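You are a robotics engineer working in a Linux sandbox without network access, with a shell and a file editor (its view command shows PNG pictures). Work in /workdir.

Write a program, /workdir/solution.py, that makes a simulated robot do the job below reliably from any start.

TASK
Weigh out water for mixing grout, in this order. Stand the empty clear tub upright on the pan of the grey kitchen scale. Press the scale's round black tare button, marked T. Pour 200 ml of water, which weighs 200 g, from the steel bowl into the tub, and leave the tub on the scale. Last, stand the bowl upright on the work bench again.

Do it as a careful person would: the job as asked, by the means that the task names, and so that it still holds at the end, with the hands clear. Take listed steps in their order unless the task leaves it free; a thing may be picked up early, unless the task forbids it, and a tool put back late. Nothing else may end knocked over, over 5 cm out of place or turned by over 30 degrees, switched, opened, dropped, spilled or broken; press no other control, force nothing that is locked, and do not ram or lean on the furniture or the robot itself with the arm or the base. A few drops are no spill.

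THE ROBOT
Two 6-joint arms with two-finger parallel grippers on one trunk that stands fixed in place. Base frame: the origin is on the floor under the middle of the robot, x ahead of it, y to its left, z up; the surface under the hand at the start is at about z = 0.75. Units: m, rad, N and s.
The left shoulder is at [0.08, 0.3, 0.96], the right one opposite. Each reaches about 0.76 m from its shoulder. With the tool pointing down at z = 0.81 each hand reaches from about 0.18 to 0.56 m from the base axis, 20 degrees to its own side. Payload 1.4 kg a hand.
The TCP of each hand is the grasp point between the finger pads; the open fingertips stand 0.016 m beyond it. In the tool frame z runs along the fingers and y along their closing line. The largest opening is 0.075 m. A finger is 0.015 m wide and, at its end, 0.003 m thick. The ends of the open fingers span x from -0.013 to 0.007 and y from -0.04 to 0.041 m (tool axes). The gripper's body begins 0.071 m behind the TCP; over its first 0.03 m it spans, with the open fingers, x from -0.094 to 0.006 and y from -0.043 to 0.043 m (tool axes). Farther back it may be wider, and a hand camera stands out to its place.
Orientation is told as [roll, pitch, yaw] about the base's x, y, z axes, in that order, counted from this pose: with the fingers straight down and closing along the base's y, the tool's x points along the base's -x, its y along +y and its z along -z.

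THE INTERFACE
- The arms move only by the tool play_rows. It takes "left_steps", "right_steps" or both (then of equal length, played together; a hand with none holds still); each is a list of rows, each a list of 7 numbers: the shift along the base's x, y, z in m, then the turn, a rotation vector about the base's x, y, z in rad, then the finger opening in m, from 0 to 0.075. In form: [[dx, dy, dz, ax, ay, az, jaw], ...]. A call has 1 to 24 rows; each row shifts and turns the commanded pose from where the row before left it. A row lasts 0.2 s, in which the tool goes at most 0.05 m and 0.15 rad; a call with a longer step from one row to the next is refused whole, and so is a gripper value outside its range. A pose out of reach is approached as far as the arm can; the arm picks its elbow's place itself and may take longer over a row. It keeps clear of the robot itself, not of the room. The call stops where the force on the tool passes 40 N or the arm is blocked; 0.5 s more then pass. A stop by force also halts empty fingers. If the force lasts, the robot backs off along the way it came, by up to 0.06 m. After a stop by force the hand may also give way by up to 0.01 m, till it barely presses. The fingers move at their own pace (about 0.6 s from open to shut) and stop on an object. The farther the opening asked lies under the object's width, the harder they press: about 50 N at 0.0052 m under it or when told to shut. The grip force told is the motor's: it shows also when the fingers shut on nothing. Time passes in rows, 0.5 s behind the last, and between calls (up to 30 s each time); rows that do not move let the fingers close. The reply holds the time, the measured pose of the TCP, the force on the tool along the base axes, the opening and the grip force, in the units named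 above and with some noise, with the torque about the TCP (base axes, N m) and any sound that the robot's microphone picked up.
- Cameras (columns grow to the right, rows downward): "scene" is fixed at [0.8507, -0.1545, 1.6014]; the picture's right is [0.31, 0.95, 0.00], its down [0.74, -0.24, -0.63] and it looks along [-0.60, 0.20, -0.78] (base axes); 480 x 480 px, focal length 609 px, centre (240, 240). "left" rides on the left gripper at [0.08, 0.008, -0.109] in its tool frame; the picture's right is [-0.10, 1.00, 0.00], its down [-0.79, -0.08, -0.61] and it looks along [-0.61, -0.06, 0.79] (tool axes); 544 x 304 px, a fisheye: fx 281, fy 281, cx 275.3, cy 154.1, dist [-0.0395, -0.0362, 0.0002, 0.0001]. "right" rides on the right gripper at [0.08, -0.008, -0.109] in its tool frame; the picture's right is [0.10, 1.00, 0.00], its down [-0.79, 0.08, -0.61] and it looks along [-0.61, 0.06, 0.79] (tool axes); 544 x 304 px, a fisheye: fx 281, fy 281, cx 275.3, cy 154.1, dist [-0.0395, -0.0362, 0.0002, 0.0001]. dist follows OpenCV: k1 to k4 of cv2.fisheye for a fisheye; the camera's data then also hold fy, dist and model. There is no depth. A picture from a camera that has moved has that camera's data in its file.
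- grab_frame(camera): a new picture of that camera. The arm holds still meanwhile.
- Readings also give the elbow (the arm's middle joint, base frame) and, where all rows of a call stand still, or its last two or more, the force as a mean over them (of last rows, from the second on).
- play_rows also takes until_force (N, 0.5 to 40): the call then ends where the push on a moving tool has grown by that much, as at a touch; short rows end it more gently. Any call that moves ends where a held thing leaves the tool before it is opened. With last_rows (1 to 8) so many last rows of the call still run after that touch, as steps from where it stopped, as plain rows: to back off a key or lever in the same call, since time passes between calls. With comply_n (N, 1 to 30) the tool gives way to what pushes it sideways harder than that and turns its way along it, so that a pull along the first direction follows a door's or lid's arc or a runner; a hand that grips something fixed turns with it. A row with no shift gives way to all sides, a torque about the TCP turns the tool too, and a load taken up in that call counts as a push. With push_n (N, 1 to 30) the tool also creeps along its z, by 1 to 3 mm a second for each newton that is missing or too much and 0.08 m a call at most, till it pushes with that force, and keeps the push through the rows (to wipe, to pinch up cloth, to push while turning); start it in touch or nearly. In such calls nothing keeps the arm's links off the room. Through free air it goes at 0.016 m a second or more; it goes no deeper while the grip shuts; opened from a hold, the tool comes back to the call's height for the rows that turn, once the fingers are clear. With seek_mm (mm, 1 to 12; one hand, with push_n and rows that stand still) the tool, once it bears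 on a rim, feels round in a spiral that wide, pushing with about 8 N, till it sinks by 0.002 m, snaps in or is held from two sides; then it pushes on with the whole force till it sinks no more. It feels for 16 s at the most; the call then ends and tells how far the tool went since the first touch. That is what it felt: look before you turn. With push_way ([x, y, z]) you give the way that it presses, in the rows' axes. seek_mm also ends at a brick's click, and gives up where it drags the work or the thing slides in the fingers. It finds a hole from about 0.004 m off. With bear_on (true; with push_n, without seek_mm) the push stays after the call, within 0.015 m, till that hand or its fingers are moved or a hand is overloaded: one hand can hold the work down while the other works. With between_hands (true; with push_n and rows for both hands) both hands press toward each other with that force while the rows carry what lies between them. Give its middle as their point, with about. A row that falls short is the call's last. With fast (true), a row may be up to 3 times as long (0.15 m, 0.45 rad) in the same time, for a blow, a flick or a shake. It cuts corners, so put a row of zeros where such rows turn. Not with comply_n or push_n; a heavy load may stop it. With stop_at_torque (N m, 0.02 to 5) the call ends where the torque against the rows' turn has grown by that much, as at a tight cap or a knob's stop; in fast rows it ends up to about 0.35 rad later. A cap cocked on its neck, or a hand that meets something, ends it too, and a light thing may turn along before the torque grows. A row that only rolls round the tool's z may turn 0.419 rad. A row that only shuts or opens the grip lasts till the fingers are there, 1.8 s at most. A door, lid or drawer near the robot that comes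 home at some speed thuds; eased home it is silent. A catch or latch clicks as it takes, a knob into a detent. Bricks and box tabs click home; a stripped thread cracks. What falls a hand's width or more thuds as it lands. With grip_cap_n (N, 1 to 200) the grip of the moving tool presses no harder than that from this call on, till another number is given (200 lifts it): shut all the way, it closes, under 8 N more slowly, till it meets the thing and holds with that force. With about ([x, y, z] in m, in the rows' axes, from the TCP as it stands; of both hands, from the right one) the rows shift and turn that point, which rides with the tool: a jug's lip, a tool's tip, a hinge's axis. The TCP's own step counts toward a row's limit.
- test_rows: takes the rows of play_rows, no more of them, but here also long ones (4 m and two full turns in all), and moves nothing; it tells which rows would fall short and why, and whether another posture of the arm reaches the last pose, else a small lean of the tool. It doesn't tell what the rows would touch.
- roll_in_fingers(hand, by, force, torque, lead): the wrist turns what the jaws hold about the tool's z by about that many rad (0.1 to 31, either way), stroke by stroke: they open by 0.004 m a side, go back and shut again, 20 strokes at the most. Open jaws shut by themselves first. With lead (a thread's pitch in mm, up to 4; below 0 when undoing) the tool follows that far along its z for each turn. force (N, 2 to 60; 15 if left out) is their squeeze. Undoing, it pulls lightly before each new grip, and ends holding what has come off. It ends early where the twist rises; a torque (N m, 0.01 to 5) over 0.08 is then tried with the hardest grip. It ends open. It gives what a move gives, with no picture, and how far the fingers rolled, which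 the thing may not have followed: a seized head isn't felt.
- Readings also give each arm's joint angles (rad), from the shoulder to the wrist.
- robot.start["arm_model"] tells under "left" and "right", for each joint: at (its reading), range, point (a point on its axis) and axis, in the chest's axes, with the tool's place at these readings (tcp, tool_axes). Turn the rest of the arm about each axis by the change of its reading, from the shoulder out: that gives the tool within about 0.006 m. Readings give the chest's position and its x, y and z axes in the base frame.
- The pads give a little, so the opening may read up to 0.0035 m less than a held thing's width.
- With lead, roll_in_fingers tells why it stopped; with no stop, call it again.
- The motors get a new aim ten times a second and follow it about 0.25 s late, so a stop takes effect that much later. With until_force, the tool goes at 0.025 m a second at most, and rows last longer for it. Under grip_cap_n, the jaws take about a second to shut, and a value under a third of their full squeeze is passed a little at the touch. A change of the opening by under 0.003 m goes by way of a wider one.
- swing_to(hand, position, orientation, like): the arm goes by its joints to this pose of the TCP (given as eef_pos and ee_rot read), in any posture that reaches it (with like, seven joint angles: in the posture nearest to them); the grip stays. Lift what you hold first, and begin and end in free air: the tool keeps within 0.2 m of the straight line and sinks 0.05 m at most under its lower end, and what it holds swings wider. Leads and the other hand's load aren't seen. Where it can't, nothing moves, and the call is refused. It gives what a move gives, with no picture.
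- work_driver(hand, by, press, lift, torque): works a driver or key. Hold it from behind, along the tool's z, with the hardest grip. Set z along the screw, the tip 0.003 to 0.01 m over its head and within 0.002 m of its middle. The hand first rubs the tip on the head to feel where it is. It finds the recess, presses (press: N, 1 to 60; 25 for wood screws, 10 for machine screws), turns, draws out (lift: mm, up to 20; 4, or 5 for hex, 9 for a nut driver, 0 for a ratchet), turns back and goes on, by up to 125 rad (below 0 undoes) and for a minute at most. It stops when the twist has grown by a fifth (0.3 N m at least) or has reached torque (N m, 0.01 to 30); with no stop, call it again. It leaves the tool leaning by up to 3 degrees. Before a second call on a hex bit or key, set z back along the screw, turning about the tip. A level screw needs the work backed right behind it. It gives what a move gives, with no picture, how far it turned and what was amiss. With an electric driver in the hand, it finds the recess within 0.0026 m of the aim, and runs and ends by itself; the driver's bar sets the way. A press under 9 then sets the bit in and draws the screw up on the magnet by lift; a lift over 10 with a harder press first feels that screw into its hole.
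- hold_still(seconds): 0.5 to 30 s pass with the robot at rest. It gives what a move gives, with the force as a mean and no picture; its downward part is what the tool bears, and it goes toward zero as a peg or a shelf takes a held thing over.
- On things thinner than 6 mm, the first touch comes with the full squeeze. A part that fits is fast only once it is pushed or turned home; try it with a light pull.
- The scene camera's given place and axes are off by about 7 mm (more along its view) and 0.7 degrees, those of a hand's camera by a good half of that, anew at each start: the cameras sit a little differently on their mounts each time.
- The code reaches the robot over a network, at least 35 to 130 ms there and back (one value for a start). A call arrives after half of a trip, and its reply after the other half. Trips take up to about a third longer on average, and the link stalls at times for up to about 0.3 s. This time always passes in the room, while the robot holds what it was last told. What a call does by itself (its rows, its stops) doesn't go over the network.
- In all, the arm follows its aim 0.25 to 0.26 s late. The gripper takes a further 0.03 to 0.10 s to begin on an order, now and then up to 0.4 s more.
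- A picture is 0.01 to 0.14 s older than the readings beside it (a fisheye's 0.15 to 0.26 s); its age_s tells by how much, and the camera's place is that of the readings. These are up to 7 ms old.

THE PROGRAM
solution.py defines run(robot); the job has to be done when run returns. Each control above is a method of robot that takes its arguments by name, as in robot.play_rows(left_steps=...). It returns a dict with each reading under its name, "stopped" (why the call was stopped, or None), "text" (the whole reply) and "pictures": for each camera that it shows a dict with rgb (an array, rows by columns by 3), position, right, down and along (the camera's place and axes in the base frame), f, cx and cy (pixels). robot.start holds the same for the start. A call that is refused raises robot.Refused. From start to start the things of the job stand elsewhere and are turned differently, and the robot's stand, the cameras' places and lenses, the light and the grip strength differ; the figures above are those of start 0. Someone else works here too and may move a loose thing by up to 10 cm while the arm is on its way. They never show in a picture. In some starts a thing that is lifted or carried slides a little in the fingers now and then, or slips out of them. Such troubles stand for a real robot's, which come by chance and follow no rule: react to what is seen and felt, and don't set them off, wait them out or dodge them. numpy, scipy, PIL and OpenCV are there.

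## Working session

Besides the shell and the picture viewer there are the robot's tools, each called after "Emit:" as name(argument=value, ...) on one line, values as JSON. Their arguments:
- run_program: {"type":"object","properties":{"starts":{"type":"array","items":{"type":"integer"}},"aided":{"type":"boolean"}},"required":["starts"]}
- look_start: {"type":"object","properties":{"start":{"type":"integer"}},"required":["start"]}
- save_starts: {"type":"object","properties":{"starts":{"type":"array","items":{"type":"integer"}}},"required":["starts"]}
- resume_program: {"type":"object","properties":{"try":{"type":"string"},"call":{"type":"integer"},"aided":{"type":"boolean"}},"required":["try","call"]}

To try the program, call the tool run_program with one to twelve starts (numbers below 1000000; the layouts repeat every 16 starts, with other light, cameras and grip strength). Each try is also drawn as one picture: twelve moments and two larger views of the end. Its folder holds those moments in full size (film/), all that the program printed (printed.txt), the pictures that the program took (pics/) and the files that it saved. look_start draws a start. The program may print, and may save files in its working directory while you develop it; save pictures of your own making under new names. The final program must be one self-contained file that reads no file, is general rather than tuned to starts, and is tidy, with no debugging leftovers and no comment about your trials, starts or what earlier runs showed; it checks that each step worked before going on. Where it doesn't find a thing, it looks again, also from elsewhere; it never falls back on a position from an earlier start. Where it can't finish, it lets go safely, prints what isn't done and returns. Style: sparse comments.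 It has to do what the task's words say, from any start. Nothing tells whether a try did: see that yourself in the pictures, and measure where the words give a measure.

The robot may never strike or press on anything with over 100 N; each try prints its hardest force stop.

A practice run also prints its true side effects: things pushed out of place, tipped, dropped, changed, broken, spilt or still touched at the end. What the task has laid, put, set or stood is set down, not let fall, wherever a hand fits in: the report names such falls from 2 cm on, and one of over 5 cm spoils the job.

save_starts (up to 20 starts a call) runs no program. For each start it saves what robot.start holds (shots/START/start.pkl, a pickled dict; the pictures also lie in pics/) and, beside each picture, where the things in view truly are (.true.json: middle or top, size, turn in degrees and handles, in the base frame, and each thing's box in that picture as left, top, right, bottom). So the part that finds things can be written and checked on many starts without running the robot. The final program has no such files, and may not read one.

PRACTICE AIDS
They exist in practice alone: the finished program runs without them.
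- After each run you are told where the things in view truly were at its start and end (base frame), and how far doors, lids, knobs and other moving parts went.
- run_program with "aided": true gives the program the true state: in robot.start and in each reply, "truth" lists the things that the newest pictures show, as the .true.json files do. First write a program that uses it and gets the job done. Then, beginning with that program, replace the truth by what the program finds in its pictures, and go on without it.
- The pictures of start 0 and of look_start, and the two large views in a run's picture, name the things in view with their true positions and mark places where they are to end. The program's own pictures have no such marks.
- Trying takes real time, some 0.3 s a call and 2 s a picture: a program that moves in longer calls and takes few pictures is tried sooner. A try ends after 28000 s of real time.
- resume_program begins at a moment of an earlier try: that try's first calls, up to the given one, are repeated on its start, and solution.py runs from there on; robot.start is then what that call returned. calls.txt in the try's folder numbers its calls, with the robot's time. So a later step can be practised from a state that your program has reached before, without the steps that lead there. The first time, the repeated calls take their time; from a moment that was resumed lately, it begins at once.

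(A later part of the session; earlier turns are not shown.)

View /workdir/pics/g0.png

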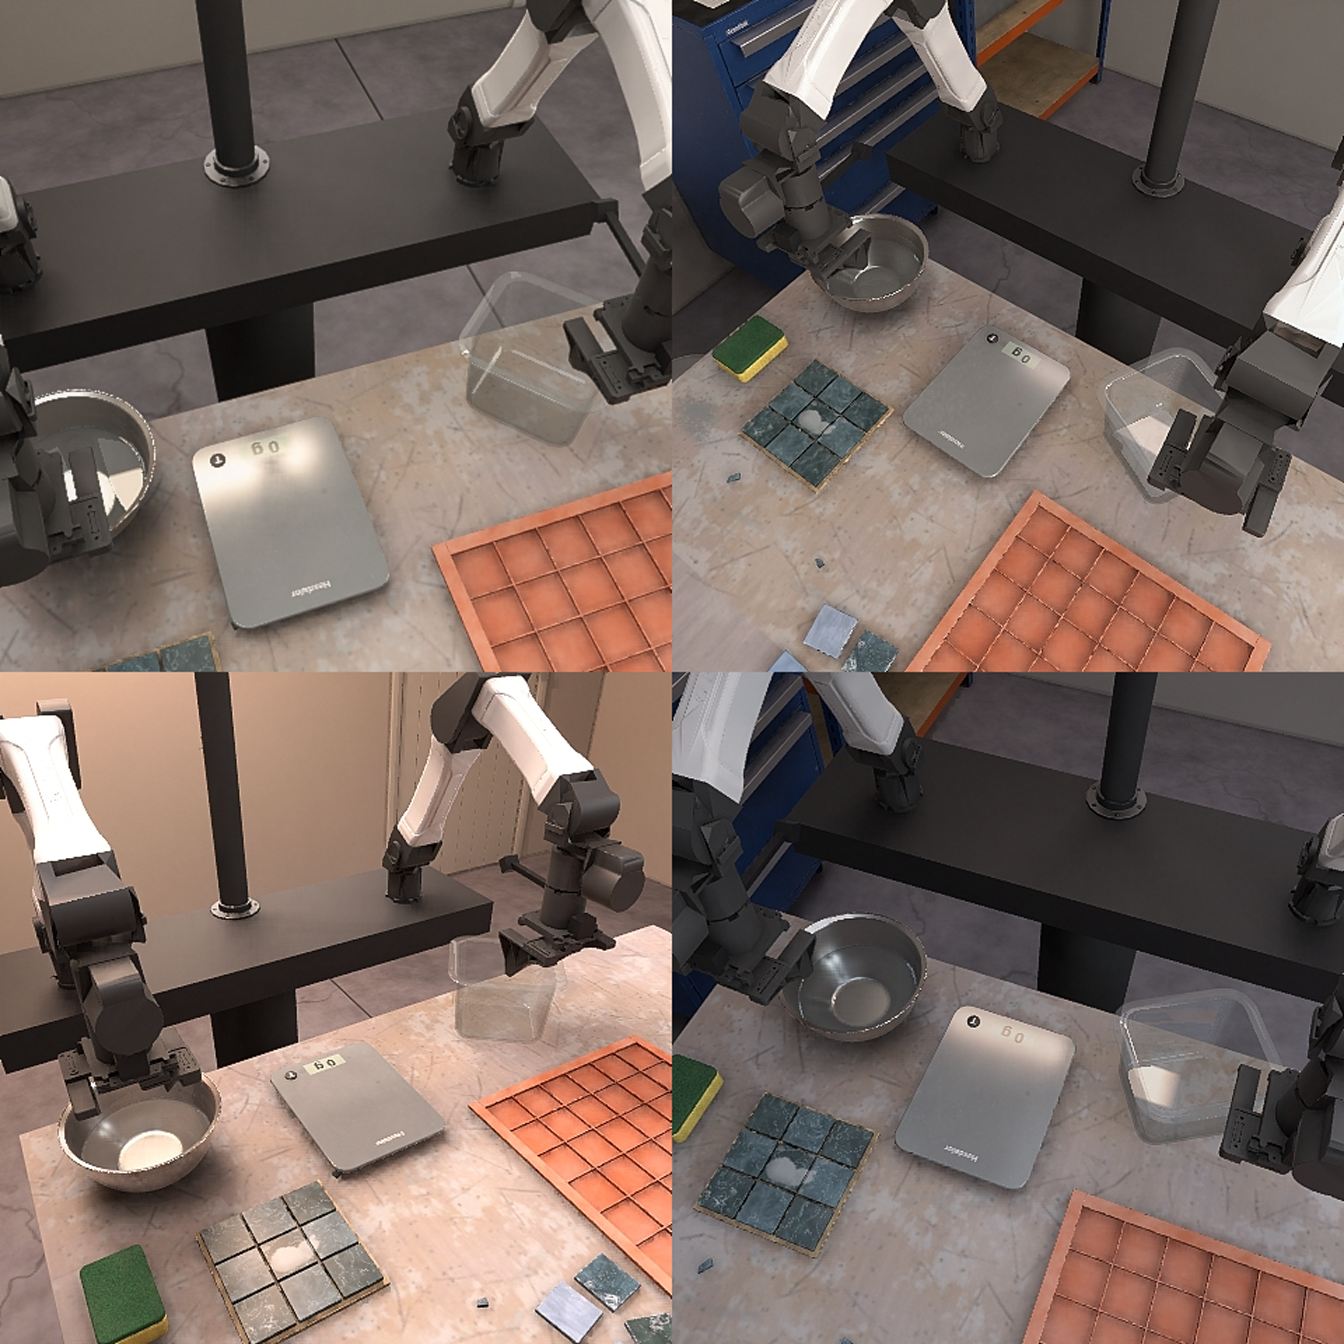

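View /workdir/pics/g1.png

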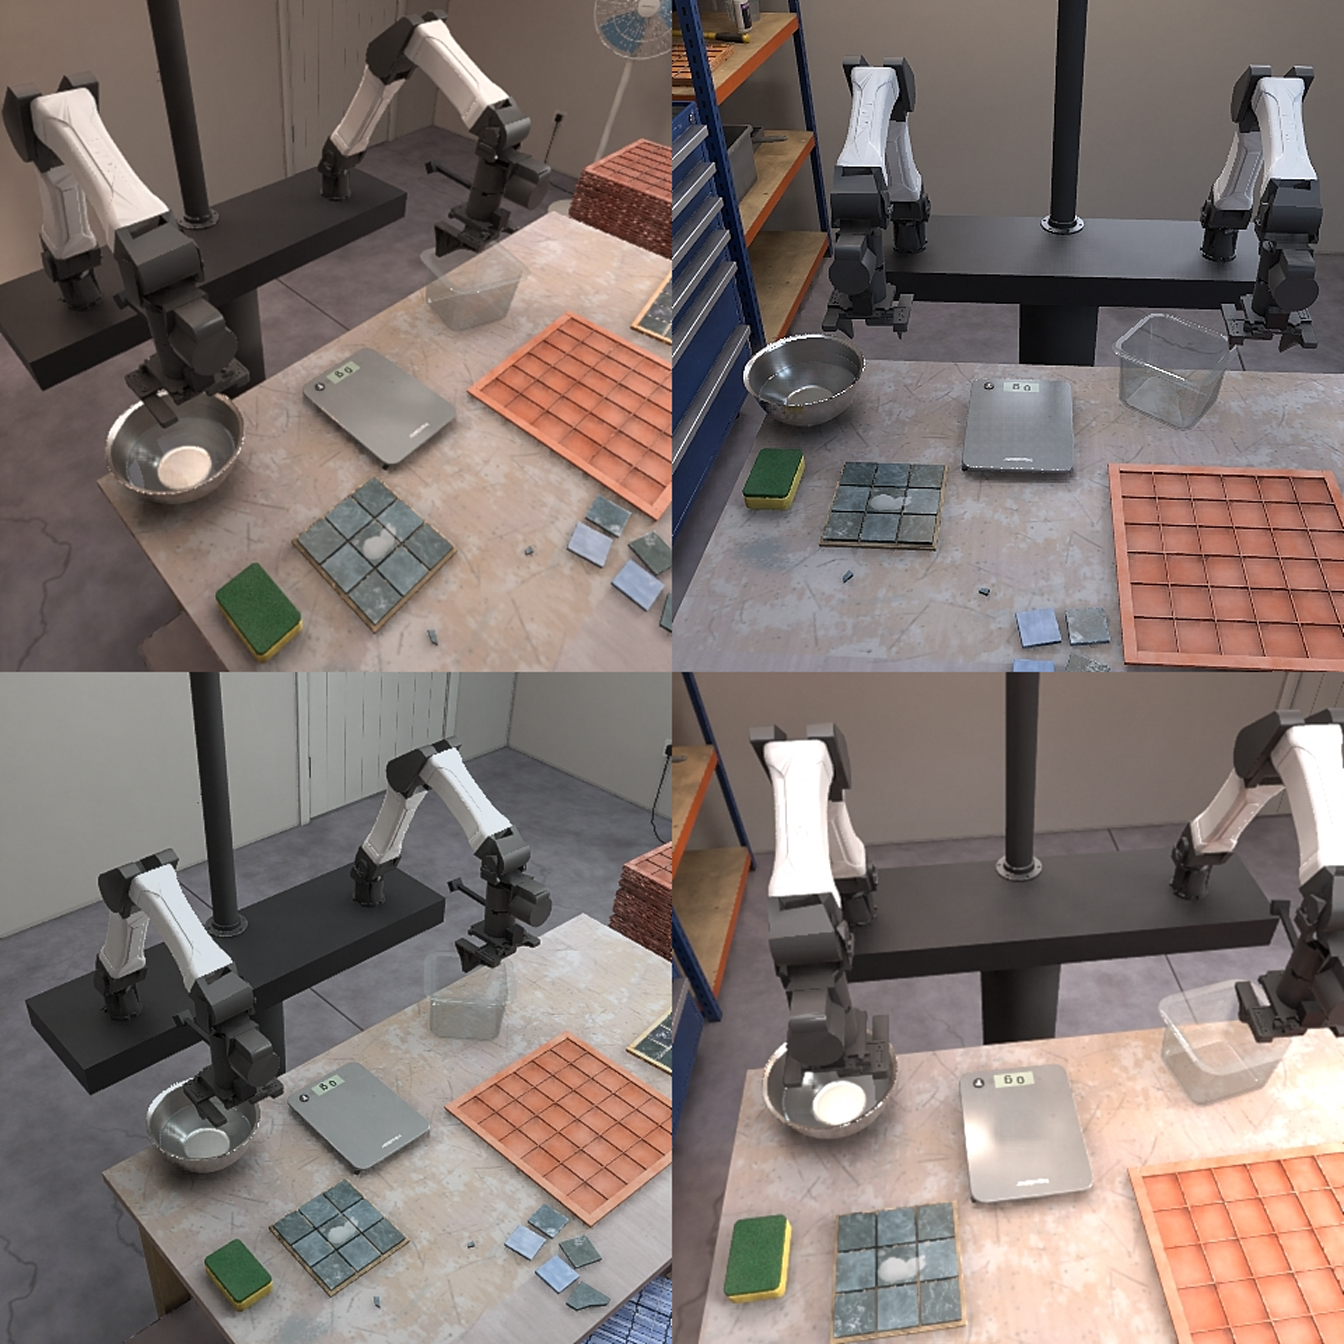

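View /workdir/pics/g2.png

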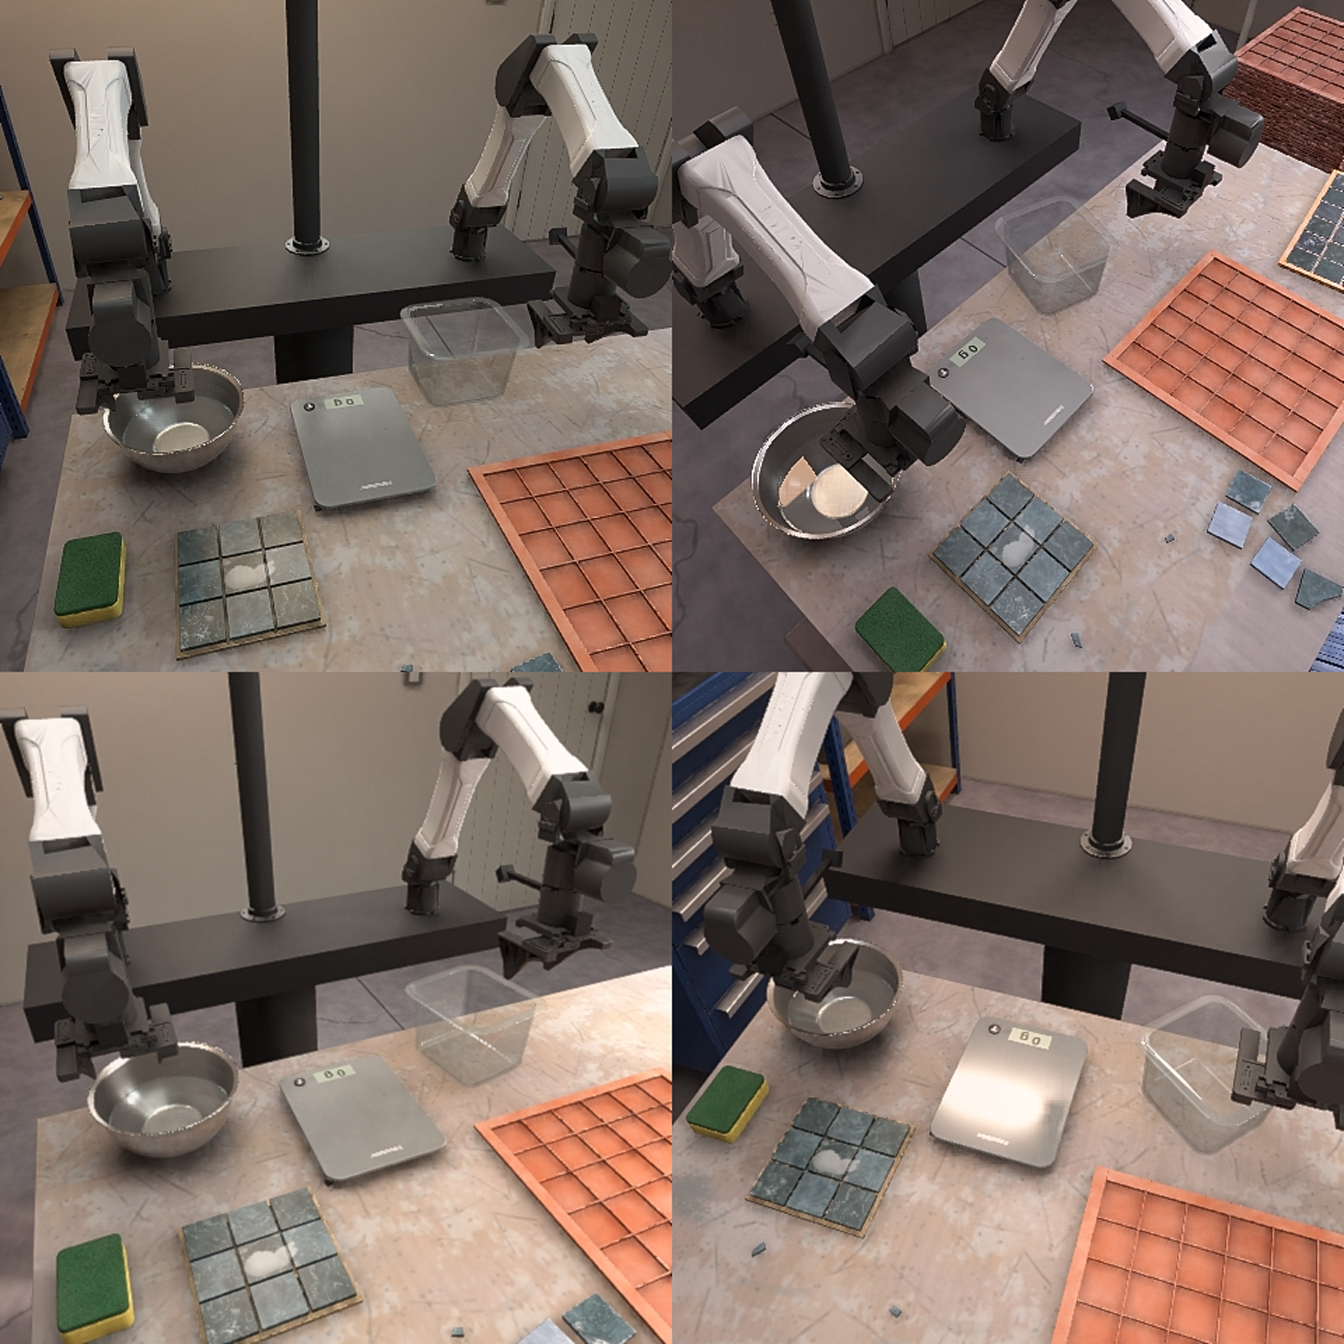

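View /workdir/pics/g3.png

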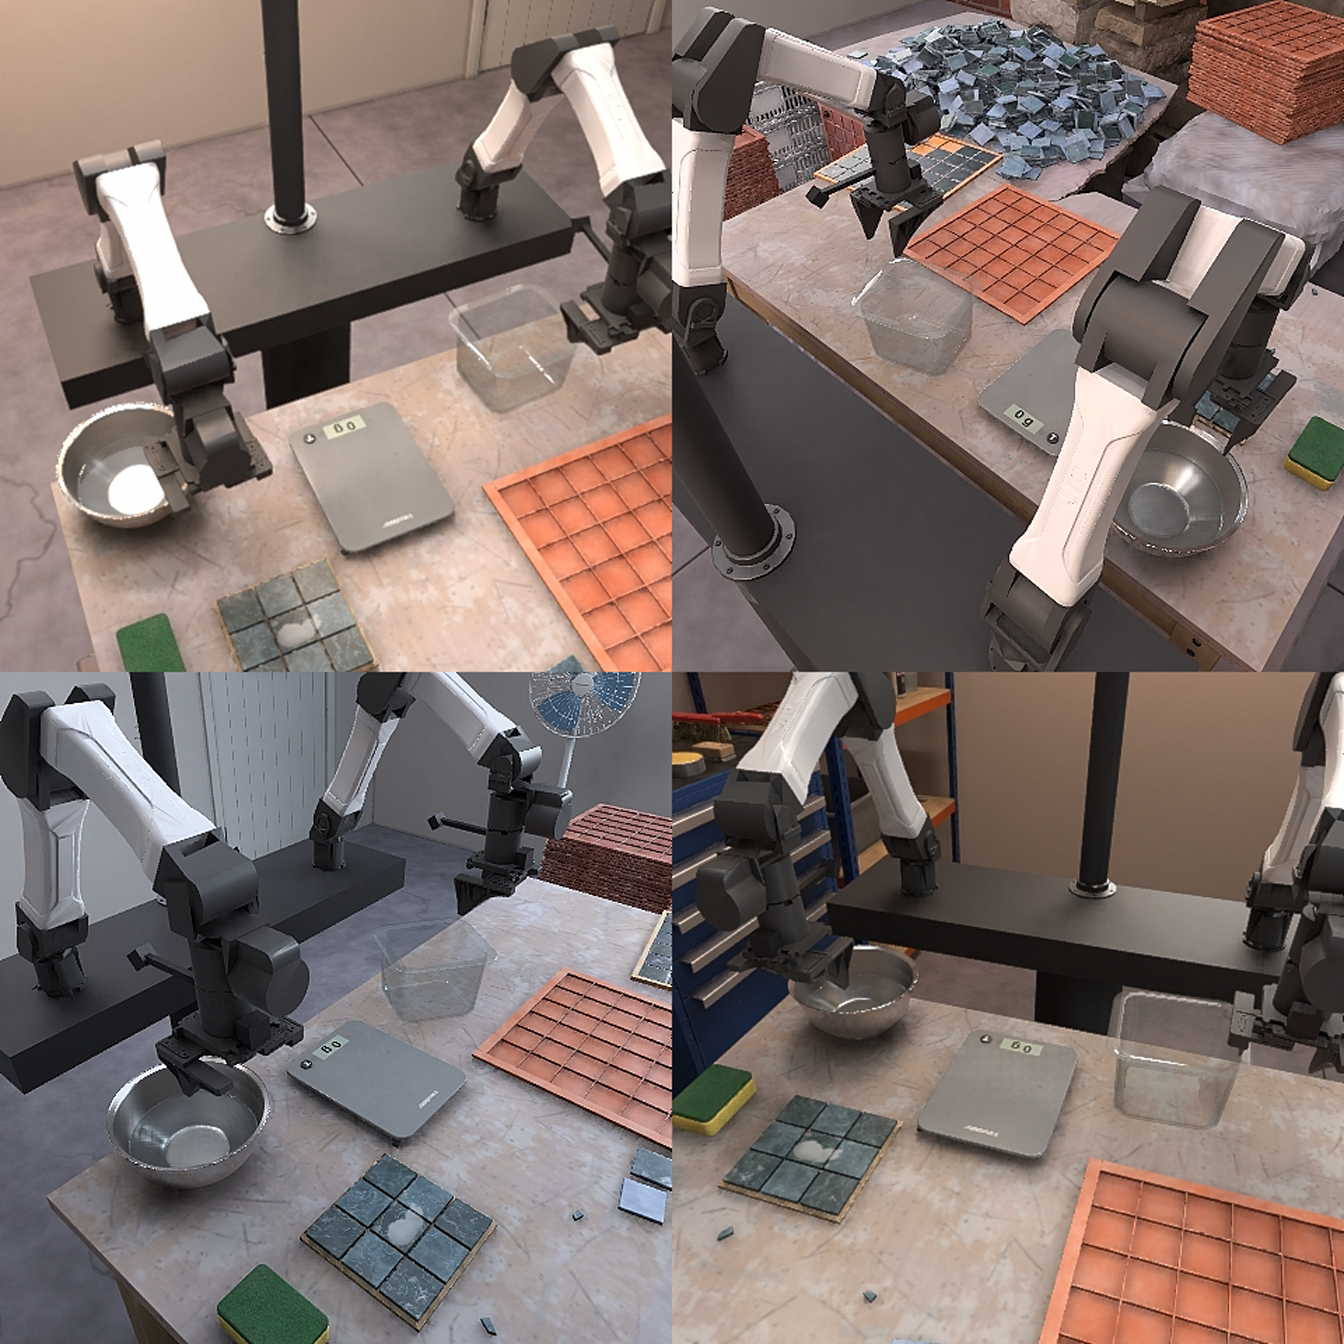

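```bash
cd /workdir; cat > summ2.py <<'E'
import json,pickle,sys,numpy as np,cv2
rows=[]
for s in [0,3,5,8,12,14]:
    d=pickle.load(open(f'shots/{s}/start.pkl','rb'))
    rows.append(np.hstack([d['pictures']['left']['rgb'],d['pictures']['right']['rgb']]))
cv2.imwrite('/workdir/pics/h.png',np.vstack(rows)[...,::-1])
for s in range(16):
    d=pickle.load(open(f'shots/{s}/start.pkl','rb'))
    for c in ('left','right'):
        p=d['pictures'][c]; print(s,c,p['f'],p['fy'],p['cx'],p['cy'],p['dist'],p['rgb'].shape,p['position']-d[c+'_eef_pos'],p['along'],d[c+'_ee_rot'])
E
python3 summ2.py
```

```text
0 left 281.0 281.0 275.3 154.1 [-0.0395 -0.0362  0.0002  0.0001] (304, 544, 3) [-0.0812  0.0081  0.1081] [ 0.613  -0.0659 -0.7874] [-0.007, -0.005, -0.002]
0 right 281.0 281.0 275.3 154.1 [-0.0395 -0.0362  0.0002  0.0001] (304, 544, 3) [-0.0812 -0.0076  0.1075] [ 0.6136  0.0599 -0.7873] [-0.007, -0.007, 0.009]
1 left 281.0 281.0 275.3 154.1 [-0.0395 -0.0362  0.0002  0.0001] (304, 544, 3) [-0.0805  0.0087  0.1085] [ 0.6113 -0.0605 -0.7891] [0.0, -0.002, -0.004]
1 right 281.0 281.0 275.3 154.1 [-0.0395 -0.0362  0.0002  0.0001] (304, 544, 3) [-0.0802 -0.0065  0.1082] [ 0.6112  0.0543 -0.7896] [-0.009, -0.002, 0.0]
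2 left 281.0 281.0 275.3 154.1 [-0.0395 -0.0362  0.0002  0.0001] (304, 544, 3) [-0.0804  0.0082  0.1085] [ 0.6113 -0.0598 -0.7892] [0.009, -0.004, -0.01]
2 right 281.0 281.0 275.3 154.1 [-0.0395 -0.0362  0.0002  0.0001] (304, 544, 3) [-0.0799 -0.0082  0.1086] [ 0.609   0.064  -0.7906] [0.007, 0.002, -0.002]
3 left 281.0 281.0 275.3 154.1 [-0.0395 -0.0362  0.0002  0.0001] (304, 544, 3) [-0.0802  0.0095  0.1082] [ 0.6118 -0.0671 -0.7882] [-0.008, -0.003, 0.0]
3 right 281.0 281.0 275.3 154.1 [-0.0395 -0.0362  0.0002  0.0001] (304, 544, 3) [-0.0797 -0.0095  0.1078] [ 0.609   0.0708 -0.79  ] [0.007, 0.0, 0.008]
4 left 281.0 281.0 275.3 154.1 [-0.0395 -0.0362  0.0002  0.0001] (304, 544, 3) [-0.0814  0.0092  0.108 ] [ 0.6168 -0.0685 -0.7841] [-0.006, -0.011, -0.009]
4 right 281.0 281.0 275.3 154.1 [-0.0395 -0.0362  0.0002  0.0001] (304, 544, 3) [-0.0801 -0.007   0.1085] [ 0.6096  0.0564 -0.7907] [-0.005, 0.0, 0.0]
5 left 281.0 281.0 275.3 154.1 [-0.0395 -0.0362  0.0002  0.0001] (304, 544, 3) [-0.0802  0.0078  0.1091] [ 0.6066 -0.0594 -0.7928] [0.009, 0.002, -0.009]
5 right 281.0 281.0 275.3 154.1 [-0.0395 -0.0362  0.0002  0.0001] (304, 544, 3) [-0.0787 -0.0068  0.1096] [ 0.5997  0.0527 -0.7985] [-0.009, 0.011, 0.0]
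6 left 281.0 281.0 275.3 154.1 [-0.0395 -0.0362  0.0002  0.0001] (304, 544, 3) [-0.0774  0.0082  0.11  ] [ 0.5972 -0.0607 -0.7998] [0.003, 0.016, -0.011]
6 right 281.0 281.0 275.3 154.1 [-0.0395 -0.0362  0.0002  0.0001] (304, 544, 3) [-0.0799 -0.0091  0.108 ] [ 0.6108  0.0679 -0.7889] [0.007, -0.002, 0.002]
7 left 281.0 281.0 275.3 154.1 [-0.0395 -0.0362  0.0002  0.0001] (304, 544, 3) [-0.0809  0.008   0.1078] [ 0.6177 -0.0568 -0.7844] [0.01, -0.011, -0.009]
7 right 281.0 281.0 275.3 154.1 [-0.0395 -0.0362  0.0002  0.0001] (304, 544, 3) [-0.0798 -0.0072  0.1081] [ 0.6102  0.0574 -0.7902] [-0.003, -0.002, 0.0]
8 left 281.0 281.0 275.3 154.1 [-0.0395 -0.0362  0.0002  0.0001] (304, 544, 3) [-0.0803  0.0085  0.1087] [ 0.6102 -0.0598 -0.7899] [0.009, -0.004, -0.01]
8 right 281.0 281.0 275.3 154.1 [-0.0395 -0.0362  0.0002  0.0001] (304, 544, 3) [-0.0794 -0.009   0.1083] [ 0.6065  0.0682 -0.7922] [0.012, 0.002, 0.0]
9 left 281.0 281.0 275.3 154.1 [-0.0395 -0.0362  0.0002  0.0001] (304, 544, 3) [-0.081   0.0095  0.1081] [ 0.6123 -0.0696 -0.7876] [-0.005, -0.007, -0.009]
9 right 281.0 281.0 275.3 154.1 [-0.0395 -0.0362  0.0002  0.0001] (304, 544, 3) [-0.0804 -0.0078  0.1075] [ 0.6124  0.0616 -0.7882] [-0.005, -0.007, 0.01]
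10 left 281.0 281.0 275.3 154.1 [-0.0395 -0.0362  0.0002  0.0001] (304, 544, 3) [-0.0783  0.0086  0.1096] [ 0.5981 -0.0719 -0.7982] [-0.012, 0.012, -0.003]
10 right 281.0 281.0 275.3 154.1 [-0.0395 -0.0362  0.0002  0.0001] (304, 544, 3) [-0.0805 -0.008   0.1081] [ 0.6099  0.0557 -0.7905] [-0.004, -0.001, 0.002]
11 left 281.0 281.0 275.3 154.1 [-0.0395 -0.0362  0.0002  0.0001] (304, 544, 3) [-0.0793  0.0073  0.1091] [ 0.6062 -0.0545 -0.7934] [0.007, 0.002, 0.0]
11 right 281.0 281.0 275.3 154.1 [-0.0395 -0.0362  0.0002  0.0001] (304, 544, 3) [-0.0798 -0.0084  0.1084] [ 0.6087  0.0603 -0.7911] [-0.005, -0.002, 0.009]
12 left 281.0 281.0 275.3 154.1 [-0.0395 -0.0362  0.0002  0.0001] (304, 544, 3) [-0.0797  0.0085  0.1091] [ 0.6067 -0.0692 -0.7919] [-0.007, 0.004, -0.005]
12 right 281.0 281.0 275.3 154.1 [-0.0395 -0.0362  0.0002  0.0001] (304, 544, 3) [-0.0804 -0.0083  0.1077] [ 0.6123  0.0604 -0.7883] [-0.007, -0.004, 0.01]
13 left 281.0 281.0 275.3 154.1 [-0.0395 -0.0362  0.0002  0.0001] (304, 544, 3) [-0.079   0.0092  0.1087] [ 0.6061 -0.0717 -0.7921] [-0.007, 0.002, -0.009]
13 right 281.0 281.0 275.3 154.1 [-0.0395 -0.0362  0.0002  0.0001] (304, 544, 3) [-0.0786 -0.0083  0.1088] [ 0.599   0.0598 -0.7985] [-0.005, 0.013, 0.009]
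14 left 281.0 281.0 275.3 154.1 [-0.0395 -0.0362  0.0002  0.0001] (304, 544, 3) [-0.079   0.0082  0.1089] [ 0.6069 -0.0582 -0.7926] [0.002, 0.003, -0.002]
14 right 281.0 281.0 275.3 154.1 [-0.0395 -0.0362  0.0002  0.0001] (304, 544, 3) [-0.0796 -0.0083  0.1081] [ 0.6076  0.0622 -0.7918] [-0.005, 0.002, 0.011]
15 left 281.0 281.0 275.3 154.1 [-0.0395 -0.0362  0.0002  0.0001] (304, 544, 3) [-0.0783  0.007   0.1097] [ 0.6014 -0.0524 -0.7973] [0.008, 0.01, 0.0]
15 right 281.0 281.0 275.3 154.1 [-0.0395 -0.0362  0.0002  0.0001] (304, 544, 3) [-0.0801 -0.0097  0.1078] [ 0.6124  0.0722 -0.7872] [0.007, -0.005, 0.011]
```

View /workdir/pics/h.png

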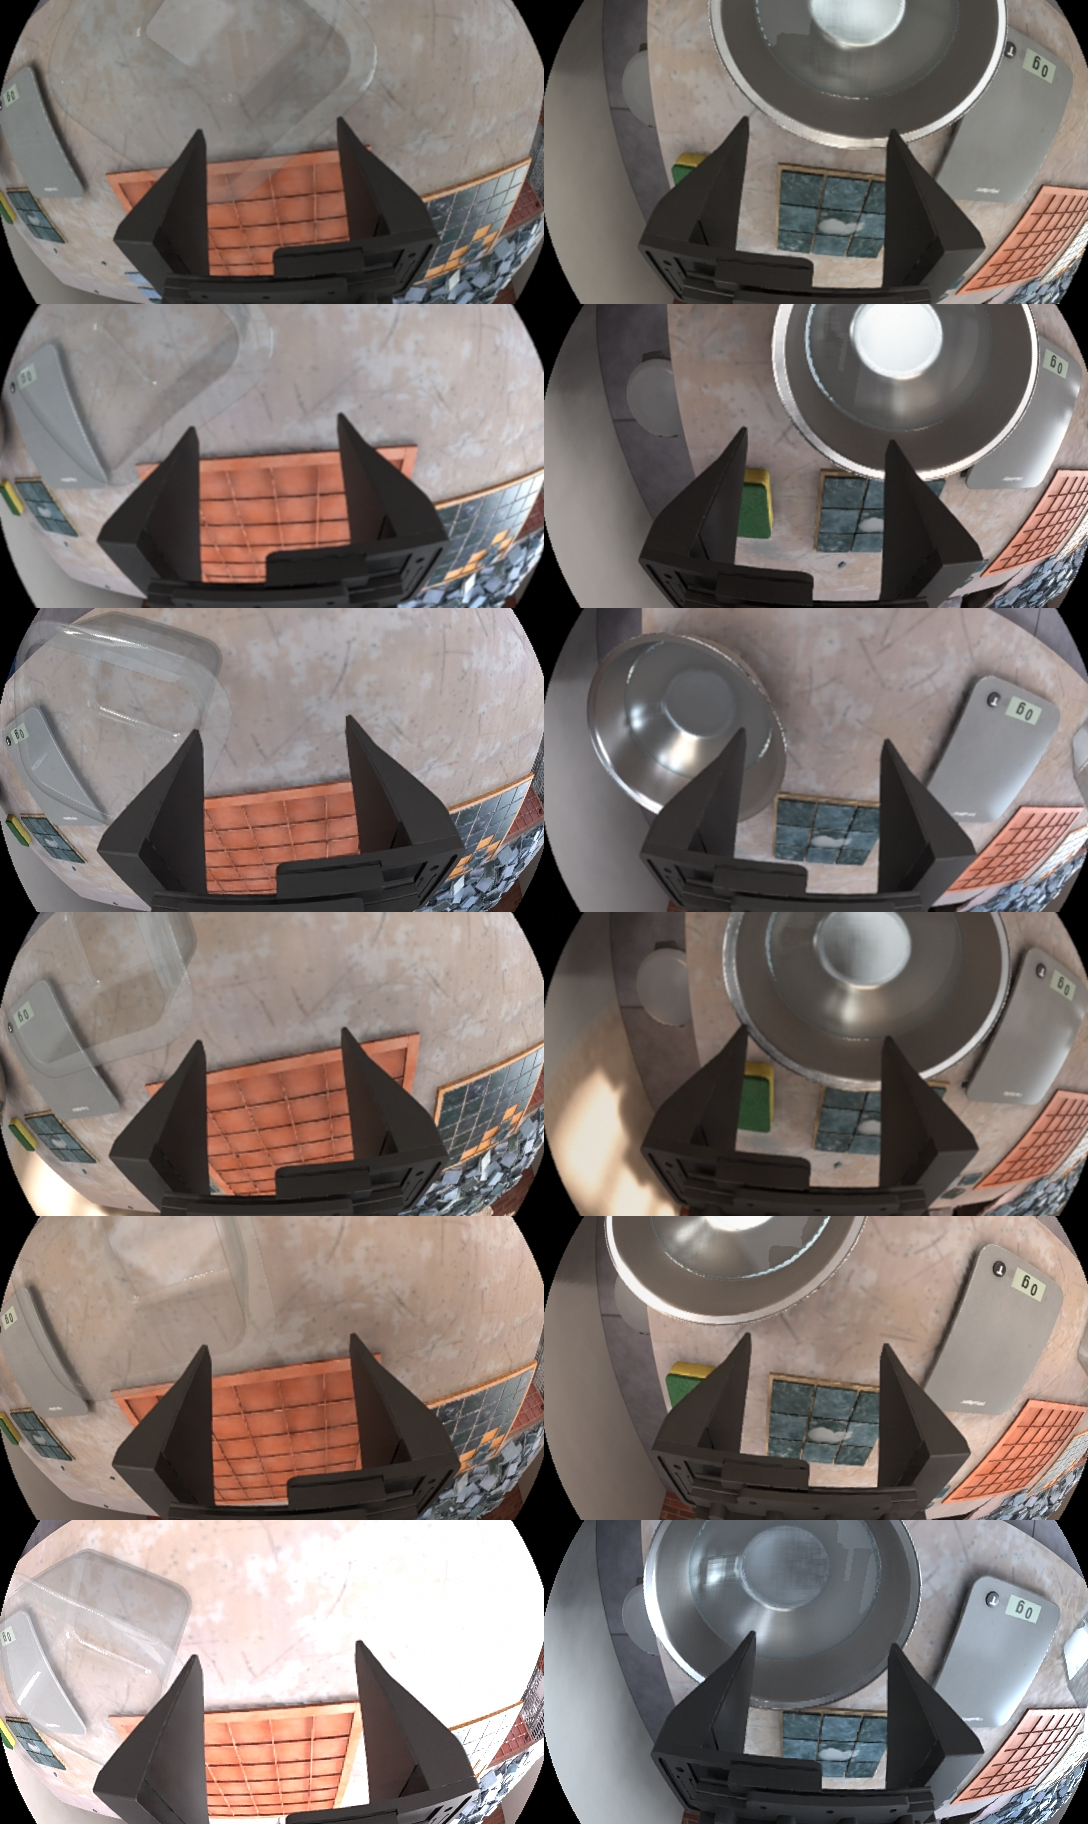

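```bash
cd /workdir; cat > solution.py <<'E'
import numpy as np, os, sys, time, json
from scipy.spatial.transform import Rotation as Rot
def run(robot):
    print(os.getcwd(), os.listdir('.'), sys.version, __file__ if '__file__' in globals() else None)
    try:
        print(os.listdir('/workdir'))
    except Exception as e: print(e)
    print([a for a in dir(robot) if not a.startswith('_')])
    print(json.dumps(robot.start['truth'])[:3000])
    r=robot.play_rows(left_steps=[[0,0,0.025,0,0,0,0.075]]*4,right_steps=[[0,0,0.025,0,0,0,0.075]]*4)
    print(r.keys()); print(r['text']); print(r['pictures'].keys())
    for i in range(3):
        r=robot.play_rows(left_steps=[[0,0,0,0,0,0,0.075]],right_steps=[[0,0,0,0,0,0,0.075]])
        print(r['t'],r['left_eef_pos'],r['left_ee_rot'],r['right_eef_pos'],r['right_ee_rot'])
    for i in range(8):
        r=robot.play_rows(right_steps=[[0,0,0.001,0.005,0,0,0.075]])
        print(r['t'],r['right_eef_pos'],r['right_ee_rot'],r['right_joint angles'])
    for c in ('left','right','scene'):
        r=robot.grab_frame(camera=c); print(r['t'], r.keys(), r['pictures'].keys())
    print(r['text'])
    r=robot.test_rows(right_steps=[[0.3,0,0,0,0,0,0.075]]); print(r)
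    r=robot.hold_still(seconds=0.5); print(r['text'])
E
```

```text
(no output)
```

Emit:
run_program(starts=[0], aided=true)

```text
start 0: the program crashed; ended at 10 s after 13 calls; force stops 0; side effects: none; picture: runs/002_start0/film.png
truly, at the start (base frame, m): reject tub middle [0.352, 0.26, 0.808], turned 41.0 degrees; kitchen scale pan top [0.438, -0.07, 0.768], turned -90.0 degrees; kitchen scale tare button middle [0.334, -0.125, 0.769], slid to -0.0 (shut 0.0, open 0.002); water bowl middle [0.333, -0.281, 0.795], turned 82.0 degrees; work bench top [0.598, 0.137, 0.75], turned -90.0 degrees; mosaic sample board middle [0.595, -0.255, 0.756], turned -90.0 degrees; sponge middle [0.565, -0.425, 0.766]; kitchen scale middle [0.42, -0.07, 0.759], turned -90.0 degrees; red cover mould middle [0.668, 0.235, 0.754], turned -90.0 degrees; marble tile middle [0.637, 0.489, 0.756], turned 97.0 degrees; marble tile middle [0.631, 0.54, 0.756], turned 7.0 degrees; marble tile middle [0.688, 0.495, 0.756], turned 97.0 degrees; marble tile middle [0.625, 0.591, 0.756], turned -83.0 degrees; marble tile middle [0.681, 0.546, 0.756], turned 97.0 degrees; marble tile middle [0.739, 0.501, 0.756], turned 7.0 degrees; marble tile middle [0.618, 0.641, 0.756], turned 7.0 degrees
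truly, at the end (base frame, m): reject tub middle [0.352, 0.26, 0.808], turned 41.0 degrees; kitchen scale pan top [0.438, -0.07, 0.768], turned -90.0 degrees; kitchen scale tare button middle [0.334, -0.125, 0.769], slid to -0.0 (shut 0.0, open 0.002); water bowl middle [0.333, -0.281, 0.795], turned 82.0 degrees; work bench top [0.598, 0.137, 0.75], turned -90.0 degrees; sponge middle [0.565, -0.425, 0.766]; mosaic sample board middle [0.595, -0.255, 0.756], turned -90.0 degrees; kitchen scale middle [0.42, -0.07, 0.759], turned -90.0 degrees; red cover mould middle [0.668, 0.235, 0.754], turned -90.0 degrees; marble tile middle [0.637, 0.489, 0.756], turned 97.0 degrees; marble tile middle [0.631, 0.54, 0.756], turned 7.0 degrees; marble tile middle [0.688, 0.495, 0.756], turned 97.0 degrees; marble tile middle [0.625, 0.591, 0.756], turned -83.0 degrees; marble tile middle [0.681, 0.546, 0.756], turned 97.0 degrees
truly, parts that move: kitchen scale tare button slides from 0 (shut) to 2 (open) mm: -0 at the start, -0 to -0 on the way, -0 at the end
ol's z of", "right joints allow a turn about the tool's z of", 'chest position', 'chest axes', 'truth', 'pictures'])
t: 1.4
left_eef_pos: [0.3981, 0.3013, 0.979]
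left_ee_rot: [-0.007, 0.005, 0.0]
left_contact_force: [-4.1, 0.0, -3.4]
left_moment: [0.0, -0.05, -0.01]
left_finger_gap: 0.075
left_gripper_force: 0.1
left_joint angles: [-0.005, 0.438, 0.0, 1.293, 1.415, 1.564, -0.005]
left_elbow: [0.1918, 0.3012, 1.1987]
right_eef_pos: [0.397, -0.3004, 0.981]
right_ee_rot: [-0.007, 0.003, 0.009]
right_contact_force: [2.5, 0.3, -0.7]
right_moment: [-0.03, -0.03, -0.02]
right_finger_gap: 0.0752
right_gripper_force: 0.1
right_joint angles: [0.003, 0.431, 0.0, 1.295, 1.419, 1.578, -0.005]
right_elbow: [0.1903, -0.3006, 1.1987]
left joints allow a turn about the tool's z of: [2.094, -2.094]
right joints allow a turn about the tool's z of: [2.094, -2.094]
chest position: [0.0, 0.0, 0.9601]
chest axes: [[1.0, 0.0, 0.0], [0.0, 1.0, 0.0], [0.0, 0.0, 1.0]]
dict_keys([])
2.2 [0.3983, 0.3014, 0.9791] [-0.007, 0.005, 0.0] [0.3967, -0.3006, 0.9811] [-0.007, 0.005, 0.009]
3.0 [0.3983, 0.3014, 0.9792] [-0.007, 0.003, 0.0] [0.3967, -0.3006, 0.9812] [-0.007, 0.003, 0.009]
3.8 [0.3984, 0.3014, 0.9792] [-0.007, 0.003, 0.0] [0.3967, -0.3006, 0.9812] [-0.007, 0.003, 0.009]
4.7 [0.3976, -0.3006, 0.9841] [-0.006, 0.0, 0.009] [0.002, 0.433, 0.0, 1.281, 1.428, 1.576, -0.007]
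5.5 [0.3971, -0.3004, 0.9844] [-0.006, 0.002, 0.009] [0.002, 0.431, 0.0, 1.281, 1.431, 1.576, -0.007]
6.3 [0.3973, -0.3007, 0.9869] [0.007, 0.0, 0.007] [-0.003, 0.431, 0.0, 1.271, 1.438, 1.564, -0.01]
7.0 [0.398, -0.3002, 0.9889] [0.007, -0.005, 0.007] [-0.003, 0.431, 0.0, 1.262, 1.443, 1.564, -0.01]
7.8 [0.3979, -0.3, 0.9895] [0.011, -0.005, 0.007] [-0.003, 0.431, 0.0, 1.26, 1.445, 1.56, -0.01]
8.6 [0.3985, -0.2996, 0.9914] [0.017, -0.009, 0.007] [-0.005, 0.431, 0.0, 1.251, 1.45, 1.553, -0.012]
9.4 [0.3984, -0.2994, 0.9914] [0.021, -0.007, 0.006] [-0.007, 0.431, 0.0, 1.251, 1.452, 1.55, -0.012]
10.2 [0.398, -0.3, 0.9916] [0.021, -0.007, 0.006] [-0.009, 0.431, 0.0, 1.251, 1.454, 1.55, -0.014]
Traceback (most recent call last):
  File "solution.py", line 19, in run
    r=robot.grab_frame(camera=c); print(r['t'], r.keys(), r['pictures'].keys())
                                        ~^^^^^
KeyError: 't'
```

```bash
cd /workdir; ls -R runs/002_start0 | head -40; head -c 2500 runs/002_start0/printed.txt; cat runs/002_start0/calls.txt
```

```text
runs/002_start0:
calls.txt
film
film.png
pics
printed.txt
solution.py

runs/002_start0/film:
00_0s.png
01_0s.png
02_0s.png
03_6s.png
04_6s.png
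05_6s.png
06_6s.png
07_6s.png
08_6s.png
09_10s.png
10_10s.png
11_10s.png

runs/002_start0/pics:
000_left.json
000_left.png
000_right.json
000_right.png
000_scene.json
000_scene.png
014_left.json
014_left.png
/workdir/runs/002_start0 ['.link', 'solution.py', 'printed.txt', 'pics'] 3.13.15 (main, Aug  5 2026, 12:25:43) [GCC 15.3.0] solution.py
['shots', 'solution.py', 'summ2.py', 'pics', 'start0', 'runs', 'summ.py']
['Refused', 'start']
[{"name": "reject tub", "centre": [0.352, 0.26, 0.808], "size": [0.176, 0.162, 0.116], "yaw": 41.0, "tilt": 0, "foot_top_z": [0.75, 0.866]}, {"name": "kitchen scale pan", "top": [0.438, -0.07, 0.768], "size": [0.146, 0.14], "yaw": -90.0}, {"name": "kitchen scale tare button", "centre": [0.334, -0.125, 0.769], "handles": [[0.334, -0.125, 0.771]], "moves": "slides", "axis": [0.0, 0.0, -1.0], "now": -0.0, "shut_open": [0.0, 0.002]}, {"name": "water bowl", "centre": [0.333, -0.281, 0.795], "size": [0.19, 0.187, 0.09], "yaw": 82.0, "tilt": 0, "foot_top_z": [0.75, 0.84]}, {"name": "work bench", "top": [0.598, 0.137, 0.75], "size": [1.23, 0.705], "yaw": -90.0}, {"name": "mosaic sample board", "centre": [0.595, -0.255, 0.756], "size": [0.16, 0.16, 0.012], "yaw": -90.0, "tilt": 0, "foot_top_z": [0.75, 0.762]}, {"name": "sponge", "centre": [0.565, -0.425, 0.766], "corners": [[0.61, -0.455, 0.779], [0.61, -0.395, 0.753], [0.52, -0.395, 0.753], [0.52, -0.455, 0.753]], "top_z": 0.782}, {"name": "kitchen scale", "centre": [0.42, -0.07, 0.759], "size": [0.17, 0.22, 0.018], "yaw": -90.0, "tilt": 0, "foot_top_z": [0.75, 0.768]}, {"name": "red cover mould", "centre": [0.668, 0.235, 0.754], "size": [0.336, 0.336, 0.008], "yaw": -90.0, "tilt": 0, "foot_top_z": [0.75, 0.758]}, {"name": "marble tile", "centre": [0.637, 0.489, 0.756], "size": [0.048, 0.048, 0.006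], "yaw": 97.0, "tilt": 0, "foot_top_z": [0.753, 0.759]}, {"name": "marble tile", "centre": [0.631, 0.54, 0.756], "size": [0.048, 0.048, 0.006], "yaw": 7.0, "tilt": 0, "foot_top_z": [0.753, 0.759]}, {"name": "marble tile", "centre": [0.688, 0.495, 0.756], "size": [0.048, 0.048, 0.006], "yaw": 97.0, "tilt": 0, "foot_top_z": [0.753, 0.759]}, {"name": "marble tile", "centre": [0.625, 0.591, 0.756], "size": [0.048, 0.048, 0.006], "yaw": -83.0, "tilt": 0, "foot_top_z": [0.753, 0.759]}, {"name": "marble tile", "centre": [0.681, 0.546, 0.756], "size": [0.048, 0.048, 0.006], "yaw": 97.0, "tilt": 0, "foot_top_z": [0.753, 0.759]}, {"name": "marble tile", "centre": [0.739, 0.501, 0.756], "size": [0.048, 0.048, 0.006], "yaw": 7.0, "tilt": 0, "foot_top_z": [0.753, 0.759]}, {"name": "marble tile", "centre": [0.618, 0.641, 0.756], "size": [0.048, 0.048, 0.006], "yaw": 7.0, "tilt": 0, "foot_top_z": [0.753, 0.71 1.4 s play_rows
2 2.2 s play_rows
3 3.0 s play_rows
4 3.8 s play_rows
5 4.7 s play_rows
6 5.5 s play_rows
7 6.3 s play_rows
8 7.0 s play_rows
9 7.8 s play_rows
10 8.6 s play_rows
11 9.4 s play_rows
12 10.2 s play_rows
13 10.3 s grab_frame
```

```bash
mkdir -p /workdir/dev; cd /workdir/dev; cat > kin.py <<'E'
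import pickle, numpy as np
from scipy.spatial.transform import Rotation as Rot
from scipy.optimize import least_squares
M=pickle.load(open('/workdir/shots/0/start.pkl','rb'))['arm_model']
R0=np.diag([-1.,1,-1])
def ori(r,p,y): return Rot.from_euler('xyz',[r,p,y]).as_matrix()@R0
IDX=[0,1,3,4,5,6]
def fk(h,q,M=M,pts=False):
    m=M[h]; R=np.eye(3); t=np.zeros(3); P=[]
    for k,i in enumerate(IDX):
        a=np.array(m['axis'][i]); a/=np.linalg.norm(a); p=np.array(m['point'][i])
        P.append(R@p+t+[0,0,0.96])
        Ri=Rot.from_rotvec(a*(q[k]-m['at'][i])).as_matrix()
        t=t+R@(p-Ri@p); R=R@Ri
    T=Rot.from_matrix(np.array(m['tool_axes']).T).as_matrix()
    out=(R@np.array(m['tcp'])+t+[0,0,0.96], R@T)
    return out+(P,) if pts else out
def ik(h,p,R,q0=None):
    m=M[h]; rg=np.array(m['range'])[IDX]
    q0=np.array(m['at'])[IDX] if q0 is None else q0
    def f(q):
        a,b=fk(h,q); return np.r_[a-p,0.2*Rot.from_matrix(b@R.T).as_rotvec()]
    s=least_squares(f,np.clip(q0,rg[:,0]+1e-6,rg[:,1]-1e-6),bounds=(rg[:,0],rg[:,1]))
    return s.x, np.linalg.norm(s.fun), np.minimum(s.x-rg[:,0],rg[:,1]-s.x).min()
if __name__=='__main__':
    print(fk('left',[-0.005, 0.438, 1.293, 1.415, 1.564, -0.005]))
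    for x in (0.2,0.25,0.3,0.35,0.4,0.45,0.5,0.55):
        o=[]
        for pitch in (0.3,0,-0.2,-0.4,-0.6):
            zz=[z for z in np.arange(0.78,1.3,0.02) if ik('left',np.array([x,0.25,z]),ori(0,pitch,0))[1]<1e-3]
            o.append('%.2f-%.2f'%(min(zz),max(zz)) if zz else '   none  ')
        print(x,o)
E
python3 kin.py
```

```text
(array([0.39827469, 0.30078232, 0.97910195]), array([[-9.99990077e-01,  3.07210378e-05, -4.45466272e-03],
       [ 6.14051069e-05,  9.99976275e-01, -6.88810594e-03],
       [ 4.45434542e-03, -6.88831113e-03, -9.99966354e-01]]))
0.2 ['0.78-0.98', '0.78-1.02', '0.78-1.04', '0.78-1.08', '0.82-1.12']
0.25 ['0.78-0.98', '0.78-1.02', '0.78-1.06', '0.78-1.10', '0.78-1.14']
0.3 ['0.78-0.96', '0.78-1.02', '0.78-1.06', '0.78-1.12', '0.78-1.16']
0.35 ['0.78-0.94', '0.78-1.02', '0.78-1.06', '0.78-1.12', '0.78-1.18']
0.4 ['0.78-0.90', '0.78-1.00', '0.78-1.06', '0.78-1.12', '0.78-1.16']
0.45 ['0.78-0.84', '0.78-0.96', '0.78-1.04', '0.78-1.10', '0.78-1.16']
0.5 ['   none  ', '0.78-0.92', '0.78-1.00', '0.78-1.06', '0.78-1.12']
0.55 ['   none  ', '   none  ', '0.78-0.92', '0.78-1.02', '0.78-1.08']
```

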